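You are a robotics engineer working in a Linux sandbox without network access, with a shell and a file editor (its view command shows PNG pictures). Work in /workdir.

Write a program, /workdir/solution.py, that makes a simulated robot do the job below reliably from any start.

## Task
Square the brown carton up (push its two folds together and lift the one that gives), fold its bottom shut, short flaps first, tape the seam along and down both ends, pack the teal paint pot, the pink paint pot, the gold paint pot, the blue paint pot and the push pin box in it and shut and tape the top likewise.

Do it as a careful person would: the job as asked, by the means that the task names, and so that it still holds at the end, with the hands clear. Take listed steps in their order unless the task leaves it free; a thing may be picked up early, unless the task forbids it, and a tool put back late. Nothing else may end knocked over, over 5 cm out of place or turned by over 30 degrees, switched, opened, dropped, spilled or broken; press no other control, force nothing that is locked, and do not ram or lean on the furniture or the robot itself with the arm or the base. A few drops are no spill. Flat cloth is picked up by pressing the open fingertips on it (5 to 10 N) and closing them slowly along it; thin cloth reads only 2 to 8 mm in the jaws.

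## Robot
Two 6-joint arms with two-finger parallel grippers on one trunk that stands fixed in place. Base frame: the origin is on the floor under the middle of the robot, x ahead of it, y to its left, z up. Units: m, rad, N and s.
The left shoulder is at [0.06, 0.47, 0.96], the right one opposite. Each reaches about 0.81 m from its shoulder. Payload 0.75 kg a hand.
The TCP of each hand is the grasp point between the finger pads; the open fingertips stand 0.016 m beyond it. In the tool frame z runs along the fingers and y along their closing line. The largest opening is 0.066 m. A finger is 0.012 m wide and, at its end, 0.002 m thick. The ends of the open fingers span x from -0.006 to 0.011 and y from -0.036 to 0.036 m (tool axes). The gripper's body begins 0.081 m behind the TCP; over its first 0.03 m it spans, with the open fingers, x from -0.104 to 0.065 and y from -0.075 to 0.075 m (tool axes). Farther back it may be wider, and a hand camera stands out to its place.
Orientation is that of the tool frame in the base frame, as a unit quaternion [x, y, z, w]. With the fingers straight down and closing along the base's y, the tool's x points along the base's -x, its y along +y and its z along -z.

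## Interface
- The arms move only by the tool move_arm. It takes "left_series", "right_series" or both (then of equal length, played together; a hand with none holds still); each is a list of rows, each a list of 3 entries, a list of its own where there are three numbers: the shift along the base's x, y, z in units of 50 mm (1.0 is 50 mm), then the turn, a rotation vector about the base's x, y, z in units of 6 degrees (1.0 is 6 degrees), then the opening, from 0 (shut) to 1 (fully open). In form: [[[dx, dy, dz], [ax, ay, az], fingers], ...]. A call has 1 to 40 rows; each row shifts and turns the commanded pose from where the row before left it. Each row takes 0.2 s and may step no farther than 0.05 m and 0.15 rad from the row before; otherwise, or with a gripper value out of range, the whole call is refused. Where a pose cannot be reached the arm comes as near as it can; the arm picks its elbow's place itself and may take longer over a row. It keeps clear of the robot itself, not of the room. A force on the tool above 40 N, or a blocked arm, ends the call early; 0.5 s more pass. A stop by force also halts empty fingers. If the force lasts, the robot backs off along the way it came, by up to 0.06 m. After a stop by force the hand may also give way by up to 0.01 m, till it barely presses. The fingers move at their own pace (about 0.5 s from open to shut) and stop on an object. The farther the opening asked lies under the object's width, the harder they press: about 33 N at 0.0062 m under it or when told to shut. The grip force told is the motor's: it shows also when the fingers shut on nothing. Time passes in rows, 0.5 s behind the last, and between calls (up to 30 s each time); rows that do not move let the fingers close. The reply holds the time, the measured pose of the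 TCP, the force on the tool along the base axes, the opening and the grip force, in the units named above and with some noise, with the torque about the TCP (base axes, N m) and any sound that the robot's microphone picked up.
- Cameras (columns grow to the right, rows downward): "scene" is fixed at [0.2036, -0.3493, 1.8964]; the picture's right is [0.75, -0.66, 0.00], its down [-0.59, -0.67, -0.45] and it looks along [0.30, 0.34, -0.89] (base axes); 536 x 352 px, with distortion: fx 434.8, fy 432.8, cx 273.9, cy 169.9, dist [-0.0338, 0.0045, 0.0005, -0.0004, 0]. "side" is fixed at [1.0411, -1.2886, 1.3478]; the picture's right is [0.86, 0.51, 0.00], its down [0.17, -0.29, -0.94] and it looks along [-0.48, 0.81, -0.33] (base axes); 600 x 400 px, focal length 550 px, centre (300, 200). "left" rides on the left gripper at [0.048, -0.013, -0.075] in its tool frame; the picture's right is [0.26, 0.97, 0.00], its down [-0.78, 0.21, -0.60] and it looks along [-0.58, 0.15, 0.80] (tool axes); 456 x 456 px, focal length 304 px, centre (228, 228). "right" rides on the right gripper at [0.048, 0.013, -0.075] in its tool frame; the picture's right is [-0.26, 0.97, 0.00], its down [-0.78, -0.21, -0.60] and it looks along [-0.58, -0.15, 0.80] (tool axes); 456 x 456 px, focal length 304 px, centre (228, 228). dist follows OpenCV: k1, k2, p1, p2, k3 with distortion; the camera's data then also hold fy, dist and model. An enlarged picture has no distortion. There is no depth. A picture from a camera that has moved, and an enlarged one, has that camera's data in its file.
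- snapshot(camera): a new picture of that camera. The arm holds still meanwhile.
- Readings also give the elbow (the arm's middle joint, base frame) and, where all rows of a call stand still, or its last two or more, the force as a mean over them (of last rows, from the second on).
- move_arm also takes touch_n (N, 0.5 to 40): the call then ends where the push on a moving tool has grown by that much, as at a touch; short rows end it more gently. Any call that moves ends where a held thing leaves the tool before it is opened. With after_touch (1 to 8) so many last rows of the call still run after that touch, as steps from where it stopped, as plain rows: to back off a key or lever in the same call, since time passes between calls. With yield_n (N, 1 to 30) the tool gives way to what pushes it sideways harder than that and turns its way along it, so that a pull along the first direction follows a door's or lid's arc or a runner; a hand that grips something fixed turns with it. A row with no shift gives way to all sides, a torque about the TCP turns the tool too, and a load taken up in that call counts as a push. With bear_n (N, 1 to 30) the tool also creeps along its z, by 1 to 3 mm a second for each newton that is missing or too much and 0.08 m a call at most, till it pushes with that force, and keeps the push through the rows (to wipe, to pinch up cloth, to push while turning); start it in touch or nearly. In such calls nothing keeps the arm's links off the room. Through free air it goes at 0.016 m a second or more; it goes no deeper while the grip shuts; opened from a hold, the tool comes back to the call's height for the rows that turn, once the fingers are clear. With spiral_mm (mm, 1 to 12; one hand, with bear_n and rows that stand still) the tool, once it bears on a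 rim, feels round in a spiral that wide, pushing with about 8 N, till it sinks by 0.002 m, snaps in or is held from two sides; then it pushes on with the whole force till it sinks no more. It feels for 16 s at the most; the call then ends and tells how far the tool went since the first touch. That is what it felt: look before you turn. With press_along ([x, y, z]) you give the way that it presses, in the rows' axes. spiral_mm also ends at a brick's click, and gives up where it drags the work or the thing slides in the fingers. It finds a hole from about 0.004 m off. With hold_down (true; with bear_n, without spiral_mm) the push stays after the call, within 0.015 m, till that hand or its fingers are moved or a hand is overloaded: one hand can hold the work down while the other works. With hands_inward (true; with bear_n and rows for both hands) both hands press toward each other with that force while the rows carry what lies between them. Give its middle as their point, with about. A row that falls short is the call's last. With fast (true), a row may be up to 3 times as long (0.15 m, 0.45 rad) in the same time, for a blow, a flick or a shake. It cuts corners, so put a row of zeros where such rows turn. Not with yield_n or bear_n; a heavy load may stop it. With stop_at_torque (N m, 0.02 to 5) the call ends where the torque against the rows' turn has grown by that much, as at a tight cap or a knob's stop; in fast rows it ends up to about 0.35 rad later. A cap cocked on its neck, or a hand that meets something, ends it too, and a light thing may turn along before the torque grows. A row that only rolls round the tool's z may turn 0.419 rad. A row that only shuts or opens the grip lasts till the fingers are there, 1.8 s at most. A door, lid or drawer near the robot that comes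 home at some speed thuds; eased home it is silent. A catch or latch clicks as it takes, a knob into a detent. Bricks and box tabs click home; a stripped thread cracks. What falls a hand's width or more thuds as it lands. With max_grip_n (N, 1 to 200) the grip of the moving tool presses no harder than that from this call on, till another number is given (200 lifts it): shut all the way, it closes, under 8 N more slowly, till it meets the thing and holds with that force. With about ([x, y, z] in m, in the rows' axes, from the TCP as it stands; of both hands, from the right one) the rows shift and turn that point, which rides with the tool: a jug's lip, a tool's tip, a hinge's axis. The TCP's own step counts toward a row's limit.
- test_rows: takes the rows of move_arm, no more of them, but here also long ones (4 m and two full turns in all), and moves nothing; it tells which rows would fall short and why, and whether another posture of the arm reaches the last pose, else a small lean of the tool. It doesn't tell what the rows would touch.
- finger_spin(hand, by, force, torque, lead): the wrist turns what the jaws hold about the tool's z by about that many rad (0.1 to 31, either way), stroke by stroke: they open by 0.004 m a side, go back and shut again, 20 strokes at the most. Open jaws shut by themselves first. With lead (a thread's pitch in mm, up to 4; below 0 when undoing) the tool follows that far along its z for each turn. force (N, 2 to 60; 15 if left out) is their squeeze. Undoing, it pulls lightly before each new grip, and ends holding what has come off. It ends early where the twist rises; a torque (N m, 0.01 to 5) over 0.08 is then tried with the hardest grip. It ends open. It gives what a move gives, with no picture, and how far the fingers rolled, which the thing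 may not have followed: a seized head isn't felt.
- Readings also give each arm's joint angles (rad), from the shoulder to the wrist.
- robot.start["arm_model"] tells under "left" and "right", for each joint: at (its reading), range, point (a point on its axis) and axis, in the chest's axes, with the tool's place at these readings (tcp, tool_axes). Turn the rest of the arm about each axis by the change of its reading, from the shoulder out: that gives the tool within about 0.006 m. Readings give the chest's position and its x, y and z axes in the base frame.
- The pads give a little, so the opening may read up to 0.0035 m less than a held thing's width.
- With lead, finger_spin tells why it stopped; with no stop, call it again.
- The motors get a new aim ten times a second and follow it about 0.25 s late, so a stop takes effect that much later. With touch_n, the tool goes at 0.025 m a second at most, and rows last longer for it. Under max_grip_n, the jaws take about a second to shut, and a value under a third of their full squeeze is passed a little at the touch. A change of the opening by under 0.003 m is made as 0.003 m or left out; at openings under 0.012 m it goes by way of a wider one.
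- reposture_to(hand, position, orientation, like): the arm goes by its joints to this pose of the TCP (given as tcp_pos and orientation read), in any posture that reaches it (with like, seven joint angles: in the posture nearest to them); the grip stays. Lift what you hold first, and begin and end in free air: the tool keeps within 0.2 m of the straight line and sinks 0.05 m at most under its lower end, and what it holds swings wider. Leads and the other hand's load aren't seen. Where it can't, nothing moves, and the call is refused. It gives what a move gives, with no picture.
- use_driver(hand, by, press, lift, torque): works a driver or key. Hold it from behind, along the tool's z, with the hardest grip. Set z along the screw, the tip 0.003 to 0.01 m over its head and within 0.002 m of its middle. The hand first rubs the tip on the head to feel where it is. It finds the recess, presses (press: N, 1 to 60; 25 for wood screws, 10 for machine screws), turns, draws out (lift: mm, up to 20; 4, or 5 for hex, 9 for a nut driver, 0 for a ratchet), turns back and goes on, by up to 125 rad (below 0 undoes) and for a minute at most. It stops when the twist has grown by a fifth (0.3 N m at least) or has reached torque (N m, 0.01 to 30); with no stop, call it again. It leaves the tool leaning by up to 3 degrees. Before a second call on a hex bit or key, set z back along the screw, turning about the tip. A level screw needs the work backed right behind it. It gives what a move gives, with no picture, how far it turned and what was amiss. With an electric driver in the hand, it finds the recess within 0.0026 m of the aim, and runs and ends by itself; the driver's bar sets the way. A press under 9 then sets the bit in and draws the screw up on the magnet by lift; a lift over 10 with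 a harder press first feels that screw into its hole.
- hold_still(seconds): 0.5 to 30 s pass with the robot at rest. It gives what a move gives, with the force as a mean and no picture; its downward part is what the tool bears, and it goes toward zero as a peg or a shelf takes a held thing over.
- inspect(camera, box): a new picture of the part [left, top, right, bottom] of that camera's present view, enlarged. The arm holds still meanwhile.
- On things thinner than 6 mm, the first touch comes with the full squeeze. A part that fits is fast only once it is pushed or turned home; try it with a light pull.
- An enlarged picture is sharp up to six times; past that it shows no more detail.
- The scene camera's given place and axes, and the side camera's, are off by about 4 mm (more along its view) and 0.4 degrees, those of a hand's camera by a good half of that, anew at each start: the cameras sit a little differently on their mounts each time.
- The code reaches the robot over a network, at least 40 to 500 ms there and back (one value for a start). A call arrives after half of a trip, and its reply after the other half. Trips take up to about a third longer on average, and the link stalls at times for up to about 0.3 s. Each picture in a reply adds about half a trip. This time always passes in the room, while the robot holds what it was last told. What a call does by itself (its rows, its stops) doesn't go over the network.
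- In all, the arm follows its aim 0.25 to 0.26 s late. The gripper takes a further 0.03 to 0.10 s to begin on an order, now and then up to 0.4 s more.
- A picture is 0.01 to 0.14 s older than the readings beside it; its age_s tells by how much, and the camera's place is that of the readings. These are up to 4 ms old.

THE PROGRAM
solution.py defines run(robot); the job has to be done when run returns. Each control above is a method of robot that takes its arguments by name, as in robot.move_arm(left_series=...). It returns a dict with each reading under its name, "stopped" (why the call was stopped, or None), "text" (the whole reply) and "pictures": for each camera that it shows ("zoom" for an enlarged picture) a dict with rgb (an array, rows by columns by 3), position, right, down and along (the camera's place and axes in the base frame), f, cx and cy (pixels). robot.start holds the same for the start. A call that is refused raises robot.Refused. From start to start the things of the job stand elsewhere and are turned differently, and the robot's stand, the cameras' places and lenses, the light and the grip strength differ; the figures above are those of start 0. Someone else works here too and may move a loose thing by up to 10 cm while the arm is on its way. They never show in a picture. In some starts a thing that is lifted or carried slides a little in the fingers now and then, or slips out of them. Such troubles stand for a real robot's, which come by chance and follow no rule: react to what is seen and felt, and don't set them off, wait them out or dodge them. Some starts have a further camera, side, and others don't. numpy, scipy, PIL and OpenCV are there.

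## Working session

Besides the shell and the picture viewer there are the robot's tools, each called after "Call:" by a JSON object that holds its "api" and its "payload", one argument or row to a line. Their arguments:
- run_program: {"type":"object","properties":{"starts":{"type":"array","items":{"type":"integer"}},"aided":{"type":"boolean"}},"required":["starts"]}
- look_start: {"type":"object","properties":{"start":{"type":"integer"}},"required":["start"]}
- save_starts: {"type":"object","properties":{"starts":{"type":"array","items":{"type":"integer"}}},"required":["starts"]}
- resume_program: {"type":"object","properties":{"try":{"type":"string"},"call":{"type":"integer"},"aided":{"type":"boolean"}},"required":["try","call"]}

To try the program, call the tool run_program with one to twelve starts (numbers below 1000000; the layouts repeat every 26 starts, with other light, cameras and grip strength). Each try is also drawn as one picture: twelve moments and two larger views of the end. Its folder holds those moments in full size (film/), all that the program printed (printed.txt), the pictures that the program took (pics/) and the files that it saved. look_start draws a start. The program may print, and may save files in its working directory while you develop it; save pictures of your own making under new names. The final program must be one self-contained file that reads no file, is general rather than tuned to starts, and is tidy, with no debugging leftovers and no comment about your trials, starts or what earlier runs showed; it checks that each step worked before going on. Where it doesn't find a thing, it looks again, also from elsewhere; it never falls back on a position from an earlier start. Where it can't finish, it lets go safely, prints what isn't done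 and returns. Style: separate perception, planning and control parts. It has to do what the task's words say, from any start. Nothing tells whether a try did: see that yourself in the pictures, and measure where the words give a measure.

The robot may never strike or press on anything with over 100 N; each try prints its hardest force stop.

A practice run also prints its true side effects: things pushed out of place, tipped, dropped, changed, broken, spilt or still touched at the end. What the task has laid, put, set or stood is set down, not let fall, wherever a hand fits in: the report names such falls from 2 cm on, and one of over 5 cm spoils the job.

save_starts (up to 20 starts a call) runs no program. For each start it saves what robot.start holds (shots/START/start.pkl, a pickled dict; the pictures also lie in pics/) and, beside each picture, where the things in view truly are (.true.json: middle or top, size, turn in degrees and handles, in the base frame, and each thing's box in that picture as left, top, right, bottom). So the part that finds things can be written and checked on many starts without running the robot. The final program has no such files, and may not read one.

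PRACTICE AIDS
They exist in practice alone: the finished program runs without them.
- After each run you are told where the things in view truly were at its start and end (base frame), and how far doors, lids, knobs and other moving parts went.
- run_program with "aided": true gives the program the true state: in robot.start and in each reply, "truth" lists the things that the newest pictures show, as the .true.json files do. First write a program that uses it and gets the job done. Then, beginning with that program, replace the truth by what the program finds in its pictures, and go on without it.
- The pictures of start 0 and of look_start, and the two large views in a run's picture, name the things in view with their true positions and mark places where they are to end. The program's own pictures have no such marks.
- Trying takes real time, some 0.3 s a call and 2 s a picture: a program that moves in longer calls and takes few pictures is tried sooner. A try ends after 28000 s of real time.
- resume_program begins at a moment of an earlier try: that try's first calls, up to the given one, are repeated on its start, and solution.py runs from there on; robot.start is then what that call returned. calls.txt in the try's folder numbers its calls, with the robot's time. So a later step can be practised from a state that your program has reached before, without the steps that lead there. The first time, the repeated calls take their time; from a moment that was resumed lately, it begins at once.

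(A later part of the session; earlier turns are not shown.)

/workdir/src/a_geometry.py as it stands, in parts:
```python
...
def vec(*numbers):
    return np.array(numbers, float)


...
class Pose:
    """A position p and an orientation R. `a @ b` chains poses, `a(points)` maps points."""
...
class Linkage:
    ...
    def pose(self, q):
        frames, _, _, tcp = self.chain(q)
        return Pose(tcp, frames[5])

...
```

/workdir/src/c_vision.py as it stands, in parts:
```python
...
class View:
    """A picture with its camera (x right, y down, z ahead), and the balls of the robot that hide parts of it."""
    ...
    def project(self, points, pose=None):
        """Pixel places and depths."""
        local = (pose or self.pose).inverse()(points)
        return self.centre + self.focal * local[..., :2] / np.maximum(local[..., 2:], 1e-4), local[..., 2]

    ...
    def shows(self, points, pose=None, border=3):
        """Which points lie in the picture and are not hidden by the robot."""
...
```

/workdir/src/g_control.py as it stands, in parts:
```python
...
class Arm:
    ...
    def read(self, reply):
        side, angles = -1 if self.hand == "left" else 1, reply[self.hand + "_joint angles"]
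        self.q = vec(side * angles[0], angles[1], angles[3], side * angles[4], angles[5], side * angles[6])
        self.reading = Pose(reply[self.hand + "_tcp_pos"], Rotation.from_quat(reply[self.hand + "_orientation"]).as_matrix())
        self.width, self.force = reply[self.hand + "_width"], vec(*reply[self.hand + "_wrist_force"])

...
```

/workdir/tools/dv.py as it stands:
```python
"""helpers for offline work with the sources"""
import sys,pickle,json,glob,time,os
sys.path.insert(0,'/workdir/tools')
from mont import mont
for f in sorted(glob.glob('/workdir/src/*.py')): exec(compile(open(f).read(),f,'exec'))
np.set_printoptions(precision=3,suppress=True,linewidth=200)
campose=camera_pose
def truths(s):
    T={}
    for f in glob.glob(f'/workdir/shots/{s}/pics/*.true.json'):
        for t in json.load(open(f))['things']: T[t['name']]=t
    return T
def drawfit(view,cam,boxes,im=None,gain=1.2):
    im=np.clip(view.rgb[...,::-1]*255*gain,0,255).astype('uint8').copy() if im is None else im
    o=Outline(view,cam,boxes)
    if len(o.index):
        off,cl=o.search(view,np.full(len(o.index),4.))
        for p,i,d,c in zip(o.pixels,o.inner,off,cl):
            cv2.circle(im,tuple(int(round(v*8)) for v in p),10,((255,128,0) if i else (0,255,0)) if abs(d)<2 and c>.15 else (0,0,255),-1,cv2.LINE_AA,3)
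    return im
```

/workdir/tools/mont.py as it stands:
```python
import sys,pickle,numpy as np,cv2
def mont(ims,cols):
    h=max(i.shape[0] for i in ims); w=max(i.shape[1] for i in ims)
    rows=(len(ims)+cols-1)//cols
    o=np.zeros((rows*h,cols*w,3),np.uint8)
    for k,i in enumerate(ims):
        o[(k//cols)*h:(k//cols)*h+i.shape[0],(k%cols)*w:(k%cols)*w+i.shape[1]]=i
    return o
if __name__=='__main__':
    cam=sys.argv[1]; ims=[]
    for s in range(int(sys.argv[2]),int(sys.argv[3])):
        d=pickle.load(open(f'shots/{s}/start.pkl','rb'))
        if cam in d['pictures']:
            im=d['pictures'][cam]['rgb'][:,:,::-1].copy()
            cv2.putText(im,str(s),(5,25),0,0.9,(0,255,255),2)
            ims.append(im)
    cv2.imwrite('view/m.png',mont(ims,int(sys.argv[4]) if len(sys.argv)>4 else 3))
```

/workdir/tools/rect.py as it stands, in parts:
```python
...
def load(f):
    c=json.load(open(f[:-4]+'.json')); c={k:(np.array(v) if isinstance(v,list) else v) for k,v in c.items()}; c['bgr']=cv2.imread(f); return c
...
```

```bash
cd /workdir; for n in 32 33 34 35 36; do echo "#### e$n"; cat dev/e$n.py; done; ls runs | tr '\n' ' '; cat tools/pack1.py
```

```text
#### e32
def rep(g,tag):
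    b=g.b; r=rollerat(g)
    print(f'  #{b.n} {tag} r',(r*1e3).round(0),'F',(b.F['right']@g.B).round(0),'w',round(b.w['right']*1e3,1),'q',np.degrees(b.q['right'][3:5]).round(0)); return r
def rel(g,d,dpsi=0,n=None,v=.008,still=0,**kw):
    """shift the roller by d (L,W,Z), turn the gun by dpsi about the roller"""
    b=g.b; p,R=b.cmd['right']; G=R@b.hold[1].T; r=p+G@(ROLLER-b.hold[0]); d=g.B@A(d,float)
    n=n or max(1,int(np.ceil(max(np.linalg.norm(d)/v,abs(dpsi)/3))))
    rows=[(p,R,0)]*still
    for i in range(1,n+1):
        Q=rv(g.W*rad(dpsi)*i/n); rows.append((r+d*i/n+Q@(p-r),Q@R,0))
    out=b.play({'right':rows},quiet=True,**kw); return out
def run(robot):
    b=Bot(robot,('058',193,20))
    g=Gun(b); rep(g,'start')
    o=rel(g,[0,0,0],n=8,bear_n=8,press_along=(-g.L).tolist()); print(o['text']); rep(g,'wall')
    g.look(.1)
    o=rel(g,[0,0,.03],bear_n=8,press_along=(-g.L).tolist()); print(o['text']); rep(g,'up')
    o=rel(g,[0,0,.02],bear_n=8,press_along=(-g.L).tolist()); rep(g,'up')
    g.look(.1)
    for i in range(4):
        r=rep(g,'edge')
        if r[2]>.004: break
        o=rel(g,[0,0,.008],bear_n=8,press_along=(-g.L).tolist())
    g.look(.1)
#### e33
def run(robot):
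    b=Bot(robot); h='right'; D=[]
    p=A([.42,-.3,1.05]); R=tool(-Z+ex*.3,y=ey)
    b.goq(h,p,R,1,branch=1)
    q0=[q for q in ik(h,p,R) if q[4]>0][0]
    print('q0',q0)
    def to(q,rest=0):
        P,Q=fk(h,q); b.play({h:b.path(h,[(P,Q,1)],.03,.1)+[(P,Q,1)]*rest},quiet=True)
        r=b.last; pf,Rf=fk(h,b.q[h])
        print(((q-q0)*1e3).round(0),'err',((b.q[h]-q)*1e3).round(0),'fk-read',((pf-b.p[h])*1e3).round(1),np.degrees(logR(Rf@b.R[h].T)).round(1),'F',b.F[h],r[h+'_wrist_torque'])
    for a in (.1,.2,.19,.18,.17,.16,.15,.14,.12,.1,.05,0,.01,.02,.03,.04,.05,.06,.08,.1):
        to(q0+a*A([1,-1,1,1,1,1]))
    to(q0+.1*A([1,-1,1,1,1,1]),10); to(q0+.1*A([1,-1,1,1,1,1]),20)
    to(q0); to(q0,10); to(q0,20)
#### e34
def rep(g,tag):
    b=g.b; r=rollerat(g)
    print(f'  #{b.n} {tag} r',(r*1e3).round(0),'cmd',(g.u*1e3).round(0),'F',(b.F['right']@g.B).round(0),'w',round(b.w['right']*1e3,1),'q',np.degrees(b.q['right'][3:5]).round(0)); return r
def mv(g,tag,psi,l=None,z=None,dl=0,dz=0,v=.008):
    if l is not None: g.u[0]=l
    if z is not None: g.u[2]=z
    g.u+=[dl,0,dz]
    g.to((g.u[0],g.u[2],psi,g.u[1]),v=v,quiet=True); r=rep(g,tag); g.u[1]-=.7*(r[1]-g.w0); return r
def run(robot):
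    b=Bot(robot,('058',193,20))
    g=Gun(b); g.w0=.003; p,R=b.cmd['right']; G=R@b.hold[1].T; g.u=(p+G@(ROLLER-b.hold[0])-g.c)@g.B; rep(g,'start')
    mv(g,'wall',0,l=.121-.03,dz=.012); r=mv(g,'wall',0,l=.121-.045); g.look(.1)
    l0=r[0]
    while r[0]>l0-.018 and r[2]<.025:
        r=mv(g,'up',-2,dz=.012 if r[2]<-.015 else .005)
    g.look(.1); g.look(.05,cam='scene')
    r=mv(g,'down',-2,z=.012-.012); r=mv(g,'down',-2,z=.012-.022)
    g.look(.1)
    for i in range(8):
        if r[0]>.05: r=mv(g,'top',-4,dl=-.012)
    g.look(.1); g.look(.05,cam='scene'); b.angles()
#### e35
def rep(g,tag):
    b=g.b; r=rollerat(g)
    print(f'  #{b.n} {tag} r',(r*1e3).round(0),'cmd',(g.u*1e3).round(0),'F',(b.F['right']@g.B).round(0),'w',round(b.w['right']*1e3,1),'q',np.degrees(b.q['right'][3:5]).round(0)); return r
def mv(g,tag,psi,l=None,z=None,dl=0,dz=0,v=.008):
    if l is not None: g.u[0]=l
    if z is not None: g.u[2]=z
    g.u+=[dl,0,dz]
    g.to((g.u[0],g.u[2],psi,g.u[1]),v=v,quiet=True); r=rep(g,tag); g.u[1]-=.7*(r[1]-g.w0); return r
def run(robot):
    b=Bot(robot,('062',213,20))
    g=Gun(b); g.w0=.003; p,R=b.cmd['right']; G=R@b.hold[1].T; g.u=(p+G@(ROLLER-b.hold[0])-g.c)@g.B; rep(g,'start')
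    R=tool(-Z*.72-g.W*.6+g.L*.3,x=-g.W); p=b.cmd['left'][0]
    b.go('left',(p+Z*.07,),(p+Z*.07+g.W*.1,)); b.snap('side'); b.angles(); s=g.c+g.W*.062+g.L*.0
    b.goq('left',tip(s+Z*.04,R),R,0,branch=1); b.go('left',(tip(s-Z*.03,R),),v=.01); g.look(0,r=.16); b.angles()
    psi=lambda l: np.interp(l,[-.1,-.05,.04],[-45,-30,-5])
    r=rep(g,'top')
    for i in range(25):
        if r[2]<-.002 or r[0]<-.125: break
        r=mv(g,'top',psi(r[0]),dl=-.015 if r[0]>-.075 else -.006)
        if i==5: g.look(-.05,r=.14)
    g.look(-.08,r=.14); g.look(-.05,cam='scene',r=.16); b.angles()
#### e36
def rep(g,tag):
    b=g.b; r=rollerat(g)
    print(f'  #{b.n} {tag} r',(r*1e3).round(0),'cmd',(g.u*1e3).round(0),'F',(b.F['right']@g.B).round(0),'w',round(b.w['right']*1e3,1),'q',np.degrees(b.q['right'][3:5]).round(0)); return r
def mv(g,tag,psi,l=None,z=None,dl=0,dz=0,v=.008):
    if l is not None: g.u[0]=l
    if z is not None: g.u[2]=z
    g.u+=[dl,0,dz]
    g.to((g.u[0],g.u[2],psi,g.u[1]),v=v,quiet=True); r=rep(g,tag); g.u[1]-=.7*(r[1]-g.w0); return r
def run(robot):
    b=Bot(robot,('063',233,20))
    g=Gun(b); g.w0=.005; p,R=b.cmd['right']; G=R@b.hold[1].T; g.u=(p+G@(ROLLER-b.hold[0])-g.c)@g.B; rep(g,'start')
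    r=mv(g,'edge',-66,l=-.108,z=.004); g.look(-.1,-.02)
    for l in (-.1,-.09,-.08,-.07): r=mv(g,'press',-68,l=l,dz=-.002)
    g.look(-.1,-.02)
    for i in range(10):
        if r[2]<-.042: break
        r=mv(g,'wall',-68,dz=-.01)
    g.look(-.1,-.04)
    for psi in (-58,-48,-40,-33,-26):
        r=mv(g,'cut',psi,dz=.002); g.look(-.1,-.04)
    for i in range(3): r=mv(g,'off',psi,dl=-.04)
    g.look(-.1,-.04); g.look(-.05,cam='scene',r=.2); b.angles()
003_start0 004_start4 005_start0 006_start16 007_start17 008_start17 009_start1 010_start20 011_start20 012_start2 013_start4 014_start4 015_start20 016_start20 017_start20 018_start20 019_start20 020_start20 021_start20 022_start20 023_start20 024_start20 025_start20 026_start20 027_start20 028_start20 029_start20 030_start20 031_start20 032_start20 033_start20 034_start20 035_start20 036_start20 037_start20 038_start20 039_start20 040_start20 041_start20 042_start20 043_start20 044_start20 045_start20 046_start20 047_start20 048_start20 049_start20 050_start20 051_start20 052_start20 053_start20 054_start20 055_start20 056_start20 057_start20 058_start20 059_start20 060_start20 061_start20 062_start20 063_start20 064_start20 065_start20 066_start20 067_start14 067_start15 067_start20 068_start20 069_start14 069_start20 exec(open('/workdir/tools/dv.py').read())
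def upright(x,y,yaw,flaps={}):
    f={(w,BOTTOM):rad(90) for w in WALLS}; f.update({(w,TOP):0. for w in WALLS}); f.update(flaps)
    return Carton(Pose.on_level(x,y,.74+LONG_HINGE+BOARD/2,yaw)@Pose(R=turn_about(0,np.pi)),rad(90),f)
for name,fl in (('none',{}),('long',{(w,TOP):rad(-40) for w in LONG_WALLS}),('all',{(w,TOP):rad(-40) for w in WALLS})):
  C=upright(.41,-.045,rad(-35),fl); B=[b for b in C.boxes() if not(isinstance(b.name,tuple) and b.name[1]==BOTTOM)]
  F=Pose.on_level(.41,-.045,.747,rad(-35))
  for h in HANDS:
    room=Room(h,.057,B); print(name,h)
    for w in (.045,.03,.015,0,-.015,-.03,-.045):
        row=''
        for l in np.arange(-.075,.076,.025):
            qs=[];ks=[]
            for az in range(0,360,15):
                for tilt in (-30,-20,-10,0,10,20,30,40):
                    R=turn_about(2,rad(az))@turn_about(1,rad(tilt))@tool_axes(-UP,EY)
                    p=F((l,w,.004+.04-.014))-R[:,2]*.014
                    q=joints_for(h,Pose(p,R))
                    if q is not None and joint_margin(q)>0: qs.append(q);ks.append((az,tilt))
            if qs: c=room.clearance(np.array(qs)); k=c.argmax(); row+=f'{c[k]*1e3:4.0f}({ks[k][0]:3d},{ks[k][1]:3d})'
            else: row+='      -      '
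        print('  ',row)
```

View /workdir/view/layouts.png

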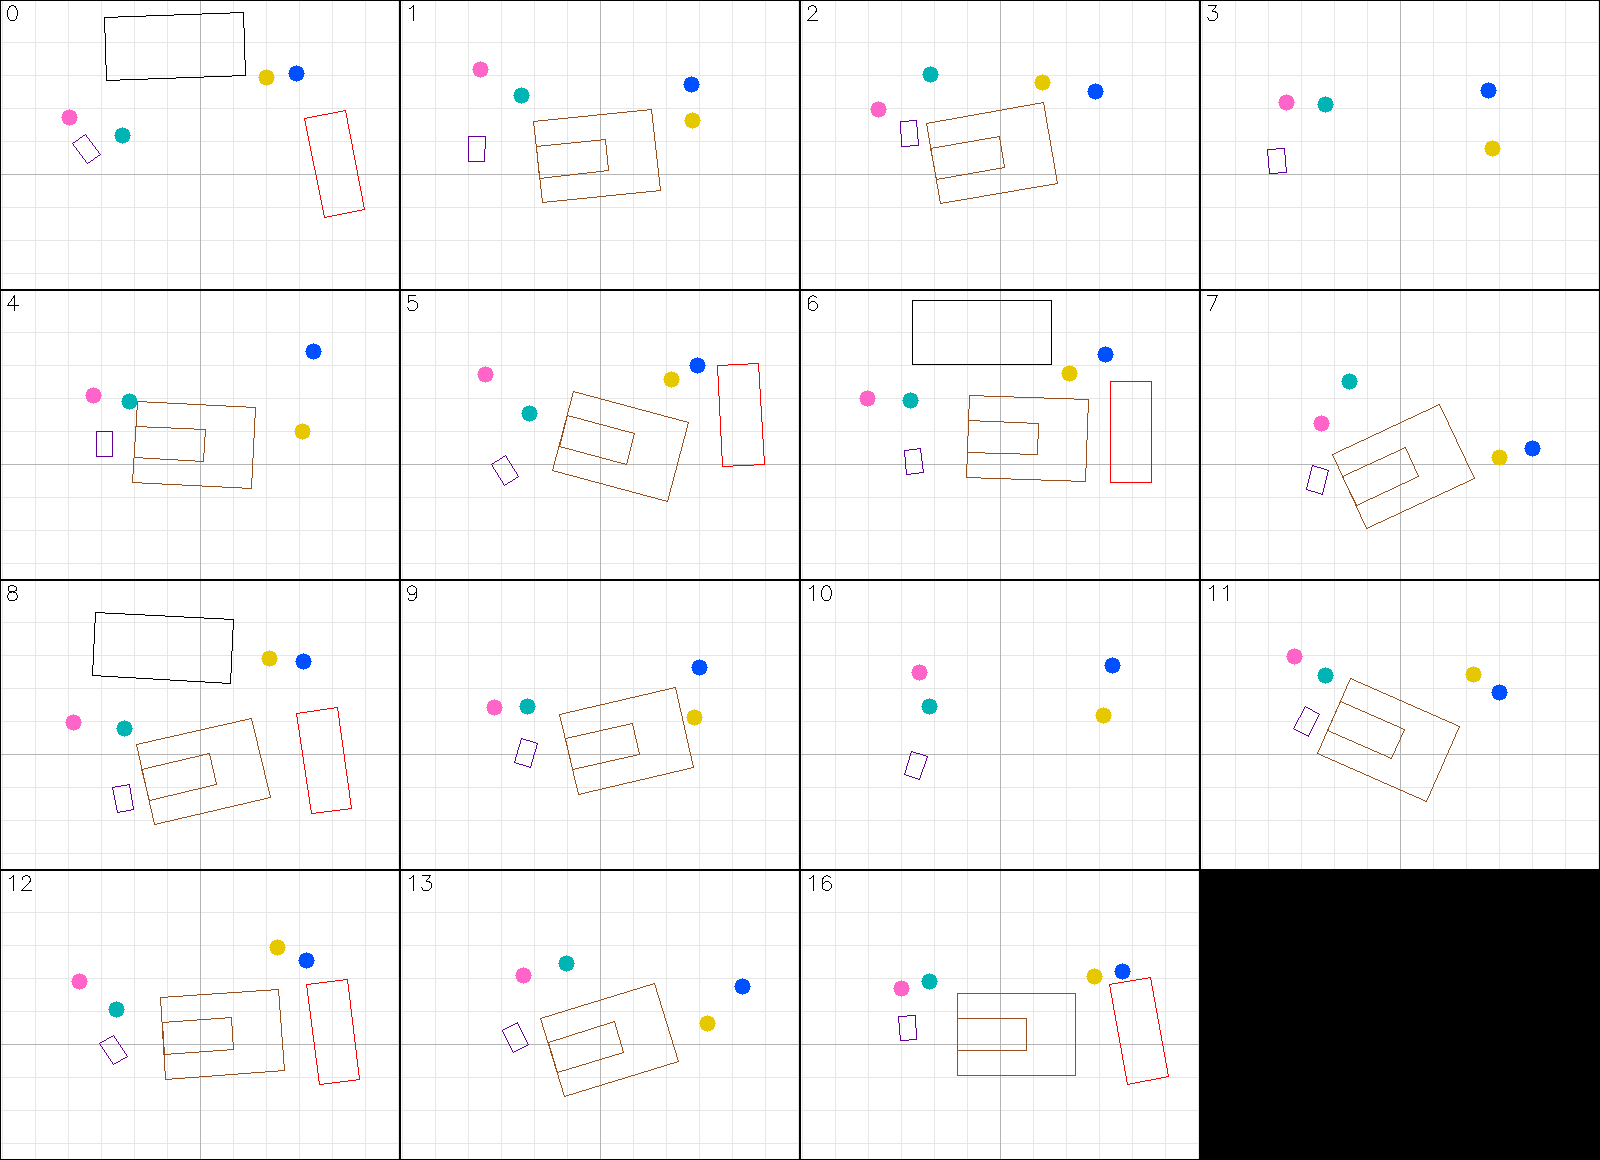

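```bash
cd /workdir; for n in 19 20 21 22 23 24 25; do echo "#### e$n"; cat dev/e$n.py; done
```

```text
#### e19
def run(robot):
    b=Bot(robot,('035',112,20))
    Z=A([0,0,1.]); ex=A([1,0,0.]); ey=A([0,1,0.])
    c=A([.3765,.0035,.908])
    R=tool(-Z-ey*.1,x=-ey)
    def P(l,h,g=0): return tip(c+ex*(l-.004)+ey*.018+Z*h,R),R,g
    print('A: force-limited opening')
    b.go('left',P(0,.013,.6),v=.012); b.angles()
    b.go('left',(None,None,1),max_grip_n=4); b.r.hold_still(seconds=1); b.show('left'); b.angles()
    b.go('left',P(0,-.005,1),v=.005); b.angles()
    b.go('left',P(0,-.02,1),v=.005); b.angles()
    b.go('left',P(0,.05,.6),v=.02,max_grip_n=200); b.angles()
    for w in (.82,.7):
        print('B: fixed',w)
        b.go('left',P(0,.04,w))
        for h in (.005,-.01,-.02,-.03):
            b.go('left',P(0,h,w),v=.006); b.angles()
        b.go('left',P(0,.05,.6),v=.02); b.angles()
#### e20
def run(robot):
    b=Bot(robot,('035',112,20))
    Z=A([0,0,1.]); ex=A([1,0,0.]); ey=A([0,1,0.])
    c=A([.3765,.0035,.908])
    R=tool(-Z-ey*.12,x=-ey)
    def P(l,h,g=0): return tip(c+ex*(l-.004)+ey*.03+Z*h,R),R,g
    def pose(s,a,r,lean,off=0):
        R=tool(-Z-s*ey*np.tan(rad(lean)),x=-s*ey)
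        d=Z*np.cos(rad(a))-s*ey*np.sin(rad(a)); n=Z*np.sin(rad(a))+s*ey*np.cos(rad(a))
        return tip(c+Z*.004+s*ey*.077+d*r+n*(.004+off)-ex*.004,R),R,0
    def up(p,h): return (p[0]+Z*h,p[1],p[2])
    b.go('left',P(0,.04,.8))
    for h,w in ((.012,.8),(0,.75),(-.012,.69),(-.022,.64)):
        b.go('left',P(0,h,w),v=.006); b.angles()
    b.goq('right',*up(pose(-1,0,.055,55,.03),.03),branch=1)
    b.go('right',pose(-1,0,.055,55,.015))
    for a in (15,30,45,55):
        b.go('right',pose(-1,a,.05,55),v=.01); b.angles()
    b.zoom('side',c,.22); b.zoom('scene',c,.2)
    b.go('left',P(0,-.01,.4),P(0,.03,.3),(P(0,.085,0)[0]+ey*.03,tool(-Z-ey*.4,x=-ey),0)); b.angles()
    b.go('left',up(pose(1,0,.055,35,.03),.04),pose(1,0,.055,35,.015))
    for a,a2 in ((15,55),(35,55),(55,55),(75,75),(95,95),(110,110)):
        b.go2([pose(1,a,.05,35)],[pose(-1,a2,.05,40)],v=.01); b.angles()
    b.r.hold_still(seconds=5)
    b.zoom('side',c,.22)
    b.go2([up(pose(1,60,.05,35,.03),.02)],[up(pose(-1,60,.05,35,.03),.02)],quiet=True); b.angles()
    b.zoom('side',c,.22)
    b.truth('carton','wall')
#### e21
def run(robot):
    b=Bot(robot,('035',112,20))
    Z=A([0,0,1.]); ex=A([1,0,0.]); ey=A([0,1,0.])
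    c=A([.3765,.0035,.908])
    R=tool(-Z-ey*.1,x=-ey)
    def P(l,h,g=0): return tip(c+ex*(l-.004)+ey*.03+Z*h,R),R,g
    def pose(s,a,r,lean,off=0):
        R=tool(-Z-s*ey*np.tan(rad(lean)),x=-s*ey)
        d=Z*np.cos(rad(a))-s*ey*np.sin(rad(a)); n=Z*np.sin(rad(a))+s*ey*np.cos(rad(a))
        return tip(c+Z*.004+s*ey*.077+d*r+n*(.004+off)-ex*.004,R),R,0
    def up(p,h): return (p[0]+Z*h,p[1],p[2])
    w=.057
    b.go('left',P(0,.05,w/.066))
    for h in (.015,.008,.001,-.006,-.013,-.02,-.027):
        b.go('left',P(0,h,w/.066),v=.006); b.angles()
        if w-b.w['left']>.0045:
            w-=.003; b.go('left',(None,None,w/.066)); b.angles()
    b.goq('right',*up(pose(-1,0,.055,55,.03),.03),branch=1)
    b.go('right',pose(-1,0,.055,55,.015))
    for a in (20,40,60):
        b.go('right',pose(-1,a,.05,55),v=.01); b.angles()
    b.zoom('side',c,.22); b.zoom('scene',c,.2)
    b.truth('carton','wall')
#### e22
def run(robot):
    b=Bot(robot,('038',121,20))
    Z=A([0,0,1.]); ex=A([1,0,0.]); ey=A([0,1,0.])
    c=A([.3785,.002,.914]); L=Rz(rad(1.5))[:,0]; W=np.cross(Z,L)
    R0=tool(L*np.sin(rad(60))-Z*np.cos(rad(60)),y=W); hg=c-W*.077
    def B(a,back=0,F=np.eye(3)):
        Q=rv(-L*rad(a)); return hg+Q@(-L*.088+Z*.05-R0[:,2]*back),Q@R0@F
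    ps=[B(a) for a in (0,20,40,60,75)]; report('right',ps); F=bestflip('right',ps); print(F.diagonal(),(R0@F)[:,0])
    b.goq('right',*B(0,.07,F),.5,branch=1)
    e=b.p['right']-b.cmd['right'][0]
    b.go('right',B(0,0,F),v=.012); b.go('right',(None,None,0)); b.angles()
    for a in (20,40,60):
        b.go('right',B(a-10,0,F),B(a,0,F),v=.01); b.angles()
    b.zoom('side',c,.22); b.zoom('scene',c,.2)
    p,R=b.cmd['left']
    b.go('left',(p+Z*.012,R,.3)); b.go('left',(p+Z*.06,R,0),(p+Z*.11+ey*.04,tool(-Z-ey*.4,x=-ey),0)); b.angles()
    b.truth('carton','wall')
#### e23
def run(robot):
    b=Bot(robot,('039',132,20))
    c=A([.3785,.002,.914]); L=Rz(rad(1.5))[:,0]; W=np.cross(Z,L)
    def B(s,a,back=0,dz=-.008):
        R0=tool(L*np.sin(rad(60))-Z*np.cos(rad(60)),y=W); hg=c+s*W*.077
        Q=rv(s*L*rad(a)); return hg+Q@(-L*.088+Z*.05-R0[:,2]*back)+Z*dz,Q@R0
    b.go('left',(b.cmd['left'][0]+A([-.03,.14,.04]),))
    b.go('right',B(-1,70),B(-1,82),v=.01); b.angles()
    b.r.hold_still(seconds=3)
    b.go('right',B(-1,65),B(-1,48),v=.01); b.angles(); b.go('right',(None,None,.55)); b.go('right',B(-1,48,.06)); b.angles()
    b.go('right',(b.cmd['right'][0]+A([-.02,-.05,.05]),),(b.cmd['right'][0]+A([.0,-.25,.05]),))
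    c,L,W=box(b)
    report('left',[B(1,a) for a in (0,40,80)])
    b.goq('left',*B(1,0,.07),.55,branch=1)
    b.go('left',B(1,0),v=.012); b.go('left',(None,None,0)); b.angles()
    for a in (20,40,60,82):
        b.go('left',B(1,a-10),B(1,a),v=.01); b.angles()
    b.r.hold_still(seconds=3)
    b.go('left',B(1,65),B(1,48),v=.01); b.angles(); b.go('left',(None,None,.55)); b.go('left',B(1,48,.06)); b.angles()
    b.zoom('side',c,.22)
    c,L,W=box(b)
    RL=tool(-Z+L*np.tan(rad(25)),y=W); p=c-L*.055
    b.go('left',(b.cmd['left'][0]+A([0,0,.05]),))
    b.goq('left',tip(p+Z*.08,RL),RL,1,branch=1)
    for h in (.03,.01,-.01,-.025):
        b.go('left',(tip(p+Z*h,RL),),v=.01); b.angles()
    b.zoom('side',c,.22); b.zoom('scene',c,.2)
    b.truth('carton','wall')
    b.goq('right',A([.38,-.44,.95]),tool(-Z,y=ey),1,branch=1)
    b.snap('scene'); b.truth('gun')
    pickgun(b); inhand(b); b.angles()
#### e24
def run(robot):
    b=Bot(robot,('041',152,20))
    c=A([.387,.005,.914]); L=Rz(rad(3))[:,0]; W=np.cross(Z,L)
    def pose(s,a,r,lean,off=0):
        R=tool(-Z-s*W*np.tan(rad(lean)),x=-s*W)
        d=Z*np.cos(rad(a))-s*W*np.sin(rad(a)); n=Z*np.sin(rad(a))+s*W*np.cos(rad(a))
        return tip(c+s*W*.077+d*r+n*(.004+off)-ex*.004,R),R,0
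    def up(p,h): return (p[0]+Z*h,p[1],p[2])
    b.goq('left',*up(pose(1,38,.05,35,.03),.04),branch=1)
    b.goq('right',*up(pose(-1,38,.05,35,.03),.04),branch=1)
    b.go2([pose(1,38,.05,35,.015)],[pose(-1,38,.05,35,.015)])
    for a in (50,70,90,110,125):
        b.go2([pose(1,a,.05,35)],[pose(-1,a,.05,35)],v=.01); b.angles()
    b.r.hold_still(seconds=3)
    b.go2([pose(1,80,.05,35),pose(1,50,.05,35,.02),up(pose(1,50,.05,35,.02),.03)],[pose(-1,80,.05,35),pose(-1,50,.05,35,.02),up(pose(-1,50,.05,35,.02),.03)]); b.angles()
    b.goq('right',A([.38,-.44,.95]),tool(-Z,y=ey),1,branch=1)
    b.snap('scene'); b.truth('carton','wall')
    t=b.T['left wall']['centre']; u=b.T['right wall']['centre']; c=(A(t)+u)/2; c[2]=.914; L=unit(A(u)-t); W=np.cross(Z,L)
    RL=tool(-Z+L*np.tan(rad(25)),y=W); p=c-L*.055
    b.goq('left',tip(p+Z*.08,RL),RL,1,branch=1)
    b.go('left',(tip(p+Z*.05,RL),),v=.01); e=b.p['left']-b.cmd['left'][0]; e[2]=0; p=p-e
    for h in (.03,.01,-.01,-.025):
        b.go('left',(tip(p+Z*h,RL),),v=.01); b.angles()
    b.zoom('side',c,.22); b.zoom('scene',c,.2)
    b.truth('carton','wall')
    b.snap('scene'); b.truth('gun')
    pickgun(b); inhand(b); b.angles()
#### e25
def run(robot):
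    b=Bot(robot,('042',173,20))
    b.T['red tape gun']={'centre': [0.442, -0.421, 0.769],'yaw':10}
    pickgun(b); b.snap('scene'); inhand(b)
    m=-ex
    p,R=gp(b,[.45,-.25,.96],m,10)
    b.goq('right',p,R,0,branch=1); b.snap('side'); inhand(b)
    b.go('right',gp(b,[.48,0,.96],m,10)); r,G=inhand(b)
    b.zoom('side',[.48,0,.98],.2)
```

```bash
cd /workdir; ls runs/064_start20 runs/064_start20/pics | head -40; cat runs/064_start20/log.txt | head -60; for r in 020 026 027; do echo $r; cat runs/${r}_start20/log.txt 2>/dev/null | head -70; done
```

```text
runs/064_start20:
calls.pkl
calls.txt
film
film.png
log.txt
pics
printed.txt
solution.py

runs/064_start20/pics:
300_zoom.json
300_zoom.png
301_scene.json
301_scene.png
303_zoom.json
303_zoom.png
306_zoom.json
306_zoom.png
310_zoom.json
310_zoom.png
312_zoom.json
312_zoom.png
314_zoom.json
314_zoom.png
316_zoom.json
316_zoom.png
318_zoom.json
318_zoom.png
321_zoom.json
321_zoom.png
322_zoom.json
322_zoom.png
   inhand [-43.8 -11.8 -18. ] [  6.3 -41.   -6.7] roller [339.8  33.2 912.4] axis [-0.565 -0.825 -0.001] gx [ 0.53 -0.36 -0.76]
  #234 start r [-117.    9.   -2.] cmd [-117.   11.    2.] F [ 1. -1. -2.] w 19.4 q [-61.  62.]
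  #235 edge r [-119.    6.  -27.] cmd [-125.   11.  -20.] F [  8. -11.  -5.] w 19.4 q [-71.  68.]
    roller [-121.    9.  -24.] axis [-0.01 -1.    0.  ] psi -52 hold [-41. -14. -17.] [  5. -41.  -6.] carton [0. 0.] -34.0
  #237 press r [-108.    4.  -39.] cmd [-105.    8.  -20.] F [-9. 14. -5.] w 19.4 q [-72.  66.]
  #238 press r [-102.    3.  -38.] cmd [-95.   7. -20.] F [-10.  12.  -6.] w 19.4 q [-72.  65.]
    roller [-117.    2.  -48.] axis [-0.04 -1.   -0.  ] psi -47 hold [-42. -13. -18.] [  5. -40.  -0.] carton [0. 0.] -34.0
  #240 wall r [-101.    3.  -45.] cmd [-95.   7. -32.] F [-6.  8. -3.] w 19.4 q [-73.  64.]
  #241 wall r [-101.    3.  -51.] cmd [-95.   6. -44.] F [-6.  6. -2.] w 19.4 q [-74.  64.]
  #242 wall r [-101.    3.  -59.] cmd [-95.   6. -56.] F [-3.  2. -1.] w 19.4 q [-75.  63.]
    roller [-118.    2.  -69.] axis [-0.03 -1.   -0.02] psi -46 hold [-42. -11. -18.] [  6. -40.  -1.] carton [ 1. -1.] -34.0
  #244 cut r [-105.    2.  -70.] cmd [-95.   5. -56.] F [-9. 10. -5.] w 19.4 q [-71.  59.]
    roller [-122.   -0.  -79.] axis [-0.04 -1.   -0.  ] psi -41 hold [-43. -12. -18.] [  5. -39.  -1.] carton [ 1. -0.] -34.0
  #246 cut r [-113.    3.  -68.] cmd [-95.   5. -56.] F [-9. 10. -4.] w 19.4 q [-65.  54.]
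    roller [-131.   -1.  -77.] axis [-0.02 -1.    0.02] psi -33 hold [-45.  -9. -18.] [  6. -39.  -1.] carton [2. 0.] -34.0
  #248 cut r [-123.    4.  -63.] cmd [-95.   4. -56.] F [-10.  10.  -1.] w 19.4 q [-58.  48.]
    roller [-142.   -2.  -73.] axis [-0.03 -1.    0.02] psi -24 hold [-48.  -9. -18.] [  6. -38.  -1.] carton [ 3. -1.] -34.0
  #250 cut r [-131.    5.  -57.] cmd [-95.   3. -56.] F [-11.   8.   1.] w 19.4 q [-48.  43.]
    roller [-151.   -4.  -65.] axis [ 0.01 -1.    0.03] psi -16 hold [-50.  -8. -18.] [  7. -38.  -2.] carton [4. 0.] -34.0
  #252 off r [-139.   -8.  -63.] cmd [-145.    1.  -56.] F [  6. -10.  -5.] w 19.4 q [-50.  49.]
   TXT ['heard: snap']
  #253 off r [-168.   -0.  -63.] cmd [-175.    7.  -56.] F [  5. -11.  -5.] w 19.4 q [-50.  52.]
    roller [-188.   -7.  -70.] axis [-0.06 -1.    0.05] psi -18 hold [-49.  -9. -18.] [  6. -38.  -1.] carton [4. 0.] -33.0
    roller [-188.   -7.  -70.] axis [-0.06 -1.    0.05] psi -18 hold [-49.  -9. -18.] [  6. -38.  -1.] carton [4. 0.] -33.0
   ANG bB=90.2 bT=0.7 bW=92.5 fB=90.2 lB=89.9 lW=87.5 rB=89.9 rW=87.5 [0.435, -0.042, 0.906] -33.0
020
#24 l p 436 140 757 e 2 10 0 | 1 0 0 F -10 13 7 w 45.8
#24 r p 439 -220 832 e 11 -28 -10 | -1 1 -3 F -3 -13 -0 w 46.0
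   ANG bT=0.0 bW=151.1 fT=0.1 lB=0.0 lT=0.0 lW=28.9 rB=-0.0 rT=-0.0 rW=28.9 [0.388, 0.029, 0.819] -91.0
#25 r p 445 -206 854 e 18 -30 -5 | -1 -0 -3 F -1 -15 3 w 46.0
   ANG bT=0.0 bW=141.3 fT=0.1 lB=0.0 lT=0.0 lW=38.7 rB=-0.0 rT=-0.0 rW=38.7 [0.389, 0.029, 0.819] -91.0
#27 l p 441 157 765 e 8 4 4 | 0 -1 1 F 1 4 6 w 46.2
   ANG bT=0.0 bW=135.9 fT=0.1 lB=0.0 lT=0.0 lW=44.1 rB=-0.0 rT=-0.0 rW=44.1 [0.395, 0.036, 0.827] -93.0
#28 r p 443 -151 891 e 15 -18 13 | 1 -1 -2 F -7 -17 19 w 46.7
   ANG bT=0.0 bW=115.0 fT=0.1 lB=0.0 lT=0.0 lW=65.0 rB=-0.0 rT=-0.0 rW=65.0 [0.397, 0.038, 0.827] -92.0
#29 r p 444 -121 905 e 16 -9 21 | 2 -2 -2 F -6 -12 18 w 46.2
   ANG bT=0.0 bW=101.6 fT=0.1 lB=0.0 lT=0.0 lW=78.4 rB=-0.0 rT=-0.0 rW=78.4 [0.397, 0.037, 0.827] -92.0
#30 r p 445 -94 912 e 16 -5 26 | 2 -2 -2 F -3 -7 17 w 45.8
   ANG bT=0.0 bW=90.5 fT=0.1 lB=0.0 lT=0.0 lW=89.5 rB=-0.0 rT=-0.0 rW=89.5 [0.397, 0.037, 0.828] -92.0
#32 r p 445 -98 911 e 16 3 25 | 2 -2 -2 F 4 -0 18 w 45.6
   ANG bT=0.0 bW=91.7 fT=0.1 lB=0.0 lT=0.0 lW=88.3 rB=-0.0 rT=-0.0 rW=88.3 [0.398, 0.036, 0.828] -92.0
#33 r p 444 -111 908 e 16 1 24 | 2 -2 -2 F 5 -2 16 w 45.8
   ANG bT=0.0 bW=97.2 fT=0.1 lB=0.0 lT=0.0 lW=82.8 rB=-0.0 rT=-0.0 rW=82.8 [0.398, 0.036, 0.828] -92.0
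#34 r p 444 -139 898 e 15 -5 20 | 1 -2 -2 F 0 -6 18 w 46.2
   ANG bT=0.0 bW=108.8 fT=0.1 lB=0.0 lT=0.0 lW=71.2 rB=-0.0 rT=-0.0 rW=71.2 [0.398, 0.037, 0.827] -92.0
#35 r p 443 -164 883 e 15 -10 14 | 1 -2 -2 F 0 -8 14 w 46.0
   ANG bT=0.0 bW=120.5 fT=0.1 lB=0.0 lT=0.0 lW=59.5 rB=-0.0 rT=-0.0 rW=59.5 [0.398, 0.037, 0.827] -92.0
#36 r p 442 -192 856 e 15 -10 8 | -0 -1 -2 F 4 -6 8 w 45.6
   ANG bT=0.0 bW=135.5 fT=0.1 lB=0.0 lT=0.0 lW=44.5 rB=-0.0 rT=-0.0 rW=44.5 [0.397, 0.038, 0.827] -92.0
   ANG bT=0.0 bW=136.2 fT=0.1 lB=0.0 lT=0.0 lW=43.8 rB=-0.0 rT=-0.0 rW=43.8 [0.397, 0.038, 0.827] -93.0
026
   flip 0 branch 1 None
   flip 0 branch -1 None
   flip 1 branch 1 (array([ 0.75,  0.34,  0.72, -1.84,  0.69, -0.81]), array([1.31, 0.78, 1.9 , 0.19, 1.46, 1.1 ]))
   flip 1 branch -1 None
   q [ 0.37  0.2   1.64  0.73  1.11 -1.45] -> [ 1.42  0.3   1.98 -1.57  1.05  0.73]
#44 r p 303 -49 968 e 5 3 1 | -1 -0 -0 F 0 1 3 w 65.9
#45 r p 344 -40 833 e 1 -1 -1 | -1 -0 0 F -2 -6 3 w 65.9
   ANG bB=0.0 bT=0.0 bW=145.7 fB=0.3 lB=0.0 lW=34.3 rB=-0.0 rT=-0.0 rW=34.3 [0.4, 0.04, 0.818] -91.0
#47 r p 346 -41 833 e 2 -1 -1 | -1 -0 0 F -1 -4 2 w 3.0
   ANG bB=-9.0 bT=0.0 bW=155.9 fB=0.3 lB=0.0 lW=24.1 rB=-0.0 rT=-0.0 rW=24.1 [0.402, 0.052, 0.83] -91.0
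#48 r p 361 -40 878 e -0 -0 -12 | -2 0 1 F -0 0 -5 w 2.5
   ANG bB=-4.0 bT=0.0 bW=152.3 fB=0.3 lB=0.0 lW=27.7 rB=-0.0 rT=-0.0 rW=27.7 [0.415, 0.049, 0.859] -90.0
#49 r p 382 -41 924 e 1 -1 -15 | -2 -0 0 F -1 0 -5 w 2.5
   ANG bB=-3.2 bT=0.0 bW=147.1 fB=0.3 lB=0.0 lW=32.9 rB=-0.0 rT=-0.0 rW=32.9 [0.43, 0.037, 0.884] -90.0
#51 r p 406 -40 956 e 2 -0 -17 | -2 0 1 F -0 -1 -4 w 2.5
   ANG bB=-4.8 bT=0.0 bW=150.2 fB=0.3 lB=0.0 lW=29.8 rB=-0.0 rT=-0.0 rW=29.8 [0.452, 0.036, 0.908] -91.0
#52 r p 429 -41 982 e 2 -1 -5 | -1 -0 0 F -6 -8 -0 w 2.5
   ANG bB=-4.3 bT=0.0 bW=151.5 fB=0.3 lB=0.0 lW=28.5 rB=-0.0 rT=-0.0 rW=28.5 [0.468, 0.032, 0.925] -92.0
#54 r p 451 -41 983 e 3 0 0 | -0 -1 0 F -8 -9 1 w 2.5
   ANG bB=-4.6 bT=0.0 bW=166.0 fB=0.3 lB=0.0 lW=14.0 rB=-0.0 rT=-0.0 rW=14.0 [0.511, 0.044, 0.929] -92.0
#55 r p 471 -42 972 e 6 -1 11 | 0 -2 -0 F -9 -9 8 w 2.5
   ANG bB=-6.8 bT=0.0 bW=178.0 fB=0.3 lB=0.0 lW=2.0 rB=-0.0 rT=-0.0 rW=2.0 [0.546, 0.05, 0.919] -91.0
#57 r p 469 -41 959 e 5 1 -2 | -0 -0 0 F -2 -0 2 w 65.5
   ANG bB=-0.7 bT=0.0 bW=158.8 fB=0.3 lB=0.0 lW=21.2 rB=-0.0 rT=-0.0 rW=21.2 [0.493, 0.051, 0.922] -92.0
      carton {'centre': [0.449, 0.053, 0.846], 'size': [0.21, 0.096, 0.004], 'yaw': -92.0, 'tilt': 59}
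      back wall {'centre': [0.493, -0.089, 0.876], 'axis': [-0.51, 0.02, 0.86], 'pivot': [0.488, -0.193, 0.875], 'now': 158.8}
      right wall {'centre': [0.466, -0.124, 0.86], 'axis': [-0.51, 0.02, 0.86], 'pivot': [0.446, -0.052, 0.847], 'now': 21.2}
      left wall {'centre': [0.476, 0.088, 0.862], 'axis': [-0.51, 0.02, 0.86], 'pivot': [0.496, 0.016, 0.875], 'now': 21.2}
027
#48 r p 385 -38 976 e 2 1 -18 | -3 0 1 F -1 -0 -6 w 2.5
   ANG bB=-0.0 bT=0.0 bW=130.7 fB=0.3 lB=0.0 lT=-0.7 lW=49.3 rB=-0.0 rW=49.3 [0.427, 0.01, 0.916] -90.0
#50 r p 471 -37 1009 e -3 4 -5 | -1 -3 1 F -5 -5 -2 w 2.5
   STOPPED SHORT ['row 12 (row 12: the arm is stretched; short by 0.006 m and 0.052 rad)']
   ANG bB=-0.7 bT=0.0 bW=130.0 fB=0.3 lB=0.0 lT=-0.7 lW=50.0 rB=-0.0 rW=50.0 [0.437, -0.003, 0.931] -91.0
#52 r p 480 -46 978 e 6 -4 19 | 1 -2 -1 F 8 4 15 w 2.5
   ANG bB=6.8 bT=3.3 bW=131.0 fB=0.3 lB=0.0 lT=-0.7 lW=49.0 rB=-2.3 rW=49.0 [0.444, -0.006, 0.908] -92.0
#53 r p 478 -46 961 e 4 -5 2 | 0 -0 -1 F -1 -1 2 w 65.9
   ANG bB=0.3 bT=1.3 bW=132.8 fB=0.3 lB=0.0 lT=-0.7 lW=47.2 rB=-1.2 rW=47.2 [0.428, -0.012, 0.906] -90.0
      carton {'centre': [0.352, -0.012, 0.864], 'size': [0.21, 0.096, 0.004], 'yaw': -90.0, 'tilt': 90}
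      back wall {'centre': [0.465, -0.114, 0.864], 'axis': [0.0, 0.0, 1.0], 'pivot': [0.463, -0.219, 0.864], 'now': 132.8}
      left wall {'centre': [0.41, 0.043, 0.864], 'axis': [0.0, 0.0, 1.0], 'pivot': [0.464, -0.009, 0.864], 'now': 47.2}
      right wall {'centre': [0.407, -0.17, 0.864], 'axis': [0.0, 0.0, 1.0], 'pivot': [0.353, -0.117, 0.864], 'now': 47.2}
```

```bash
cd /workdir; cat > tools/crop1.py <<'E'
exec(open('/workdir/tools/dv.py').read())
ALL=pickle.load(open('view/calviews.pkl','rb'))
ims=[]
for s,things in ((20,{'gun':(.44,-.42,.77),'pin':None}),(15,{'gun':None,'pin':None}),(14,{'pin':None})):
  T=truths(s)
  V=[View(P,Pose(*c),h) for P,c,h in ALL[s]]
  for n,c in things.items():
    t=T.get('push pin box' if n=='pin' else 'red tape gun')
    if t is None and c is None: continue
    c=vec(*(c or t['centre']))
    vs=[v for v in V if v.shows(c[None],border=30)[0]]
    for v in sorted(vs,key=lambda v:-v.focal/np.linalg.norm(v.pose.p-c))[:4]+[V[0]]:
        im=np.clip(v.rgb[...,::-1]*255*1.2,0,255).astype('uint8'); px,d=v.project(c); k={'gun':.17}.get(n,.06)*v.focal/d
        ims.append(cv2.warpAffine(im,np.array([[150/k,0,150-px[0]*150/k],[0,150/k,150-px[1]*150/k]]),(300,300),flags=cv2.INTER_CUBIC))
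cv2.imwrite('view/m.png',mont(ims,5))
E
python3 tools/crop1.py
```

```text
(no output)
```

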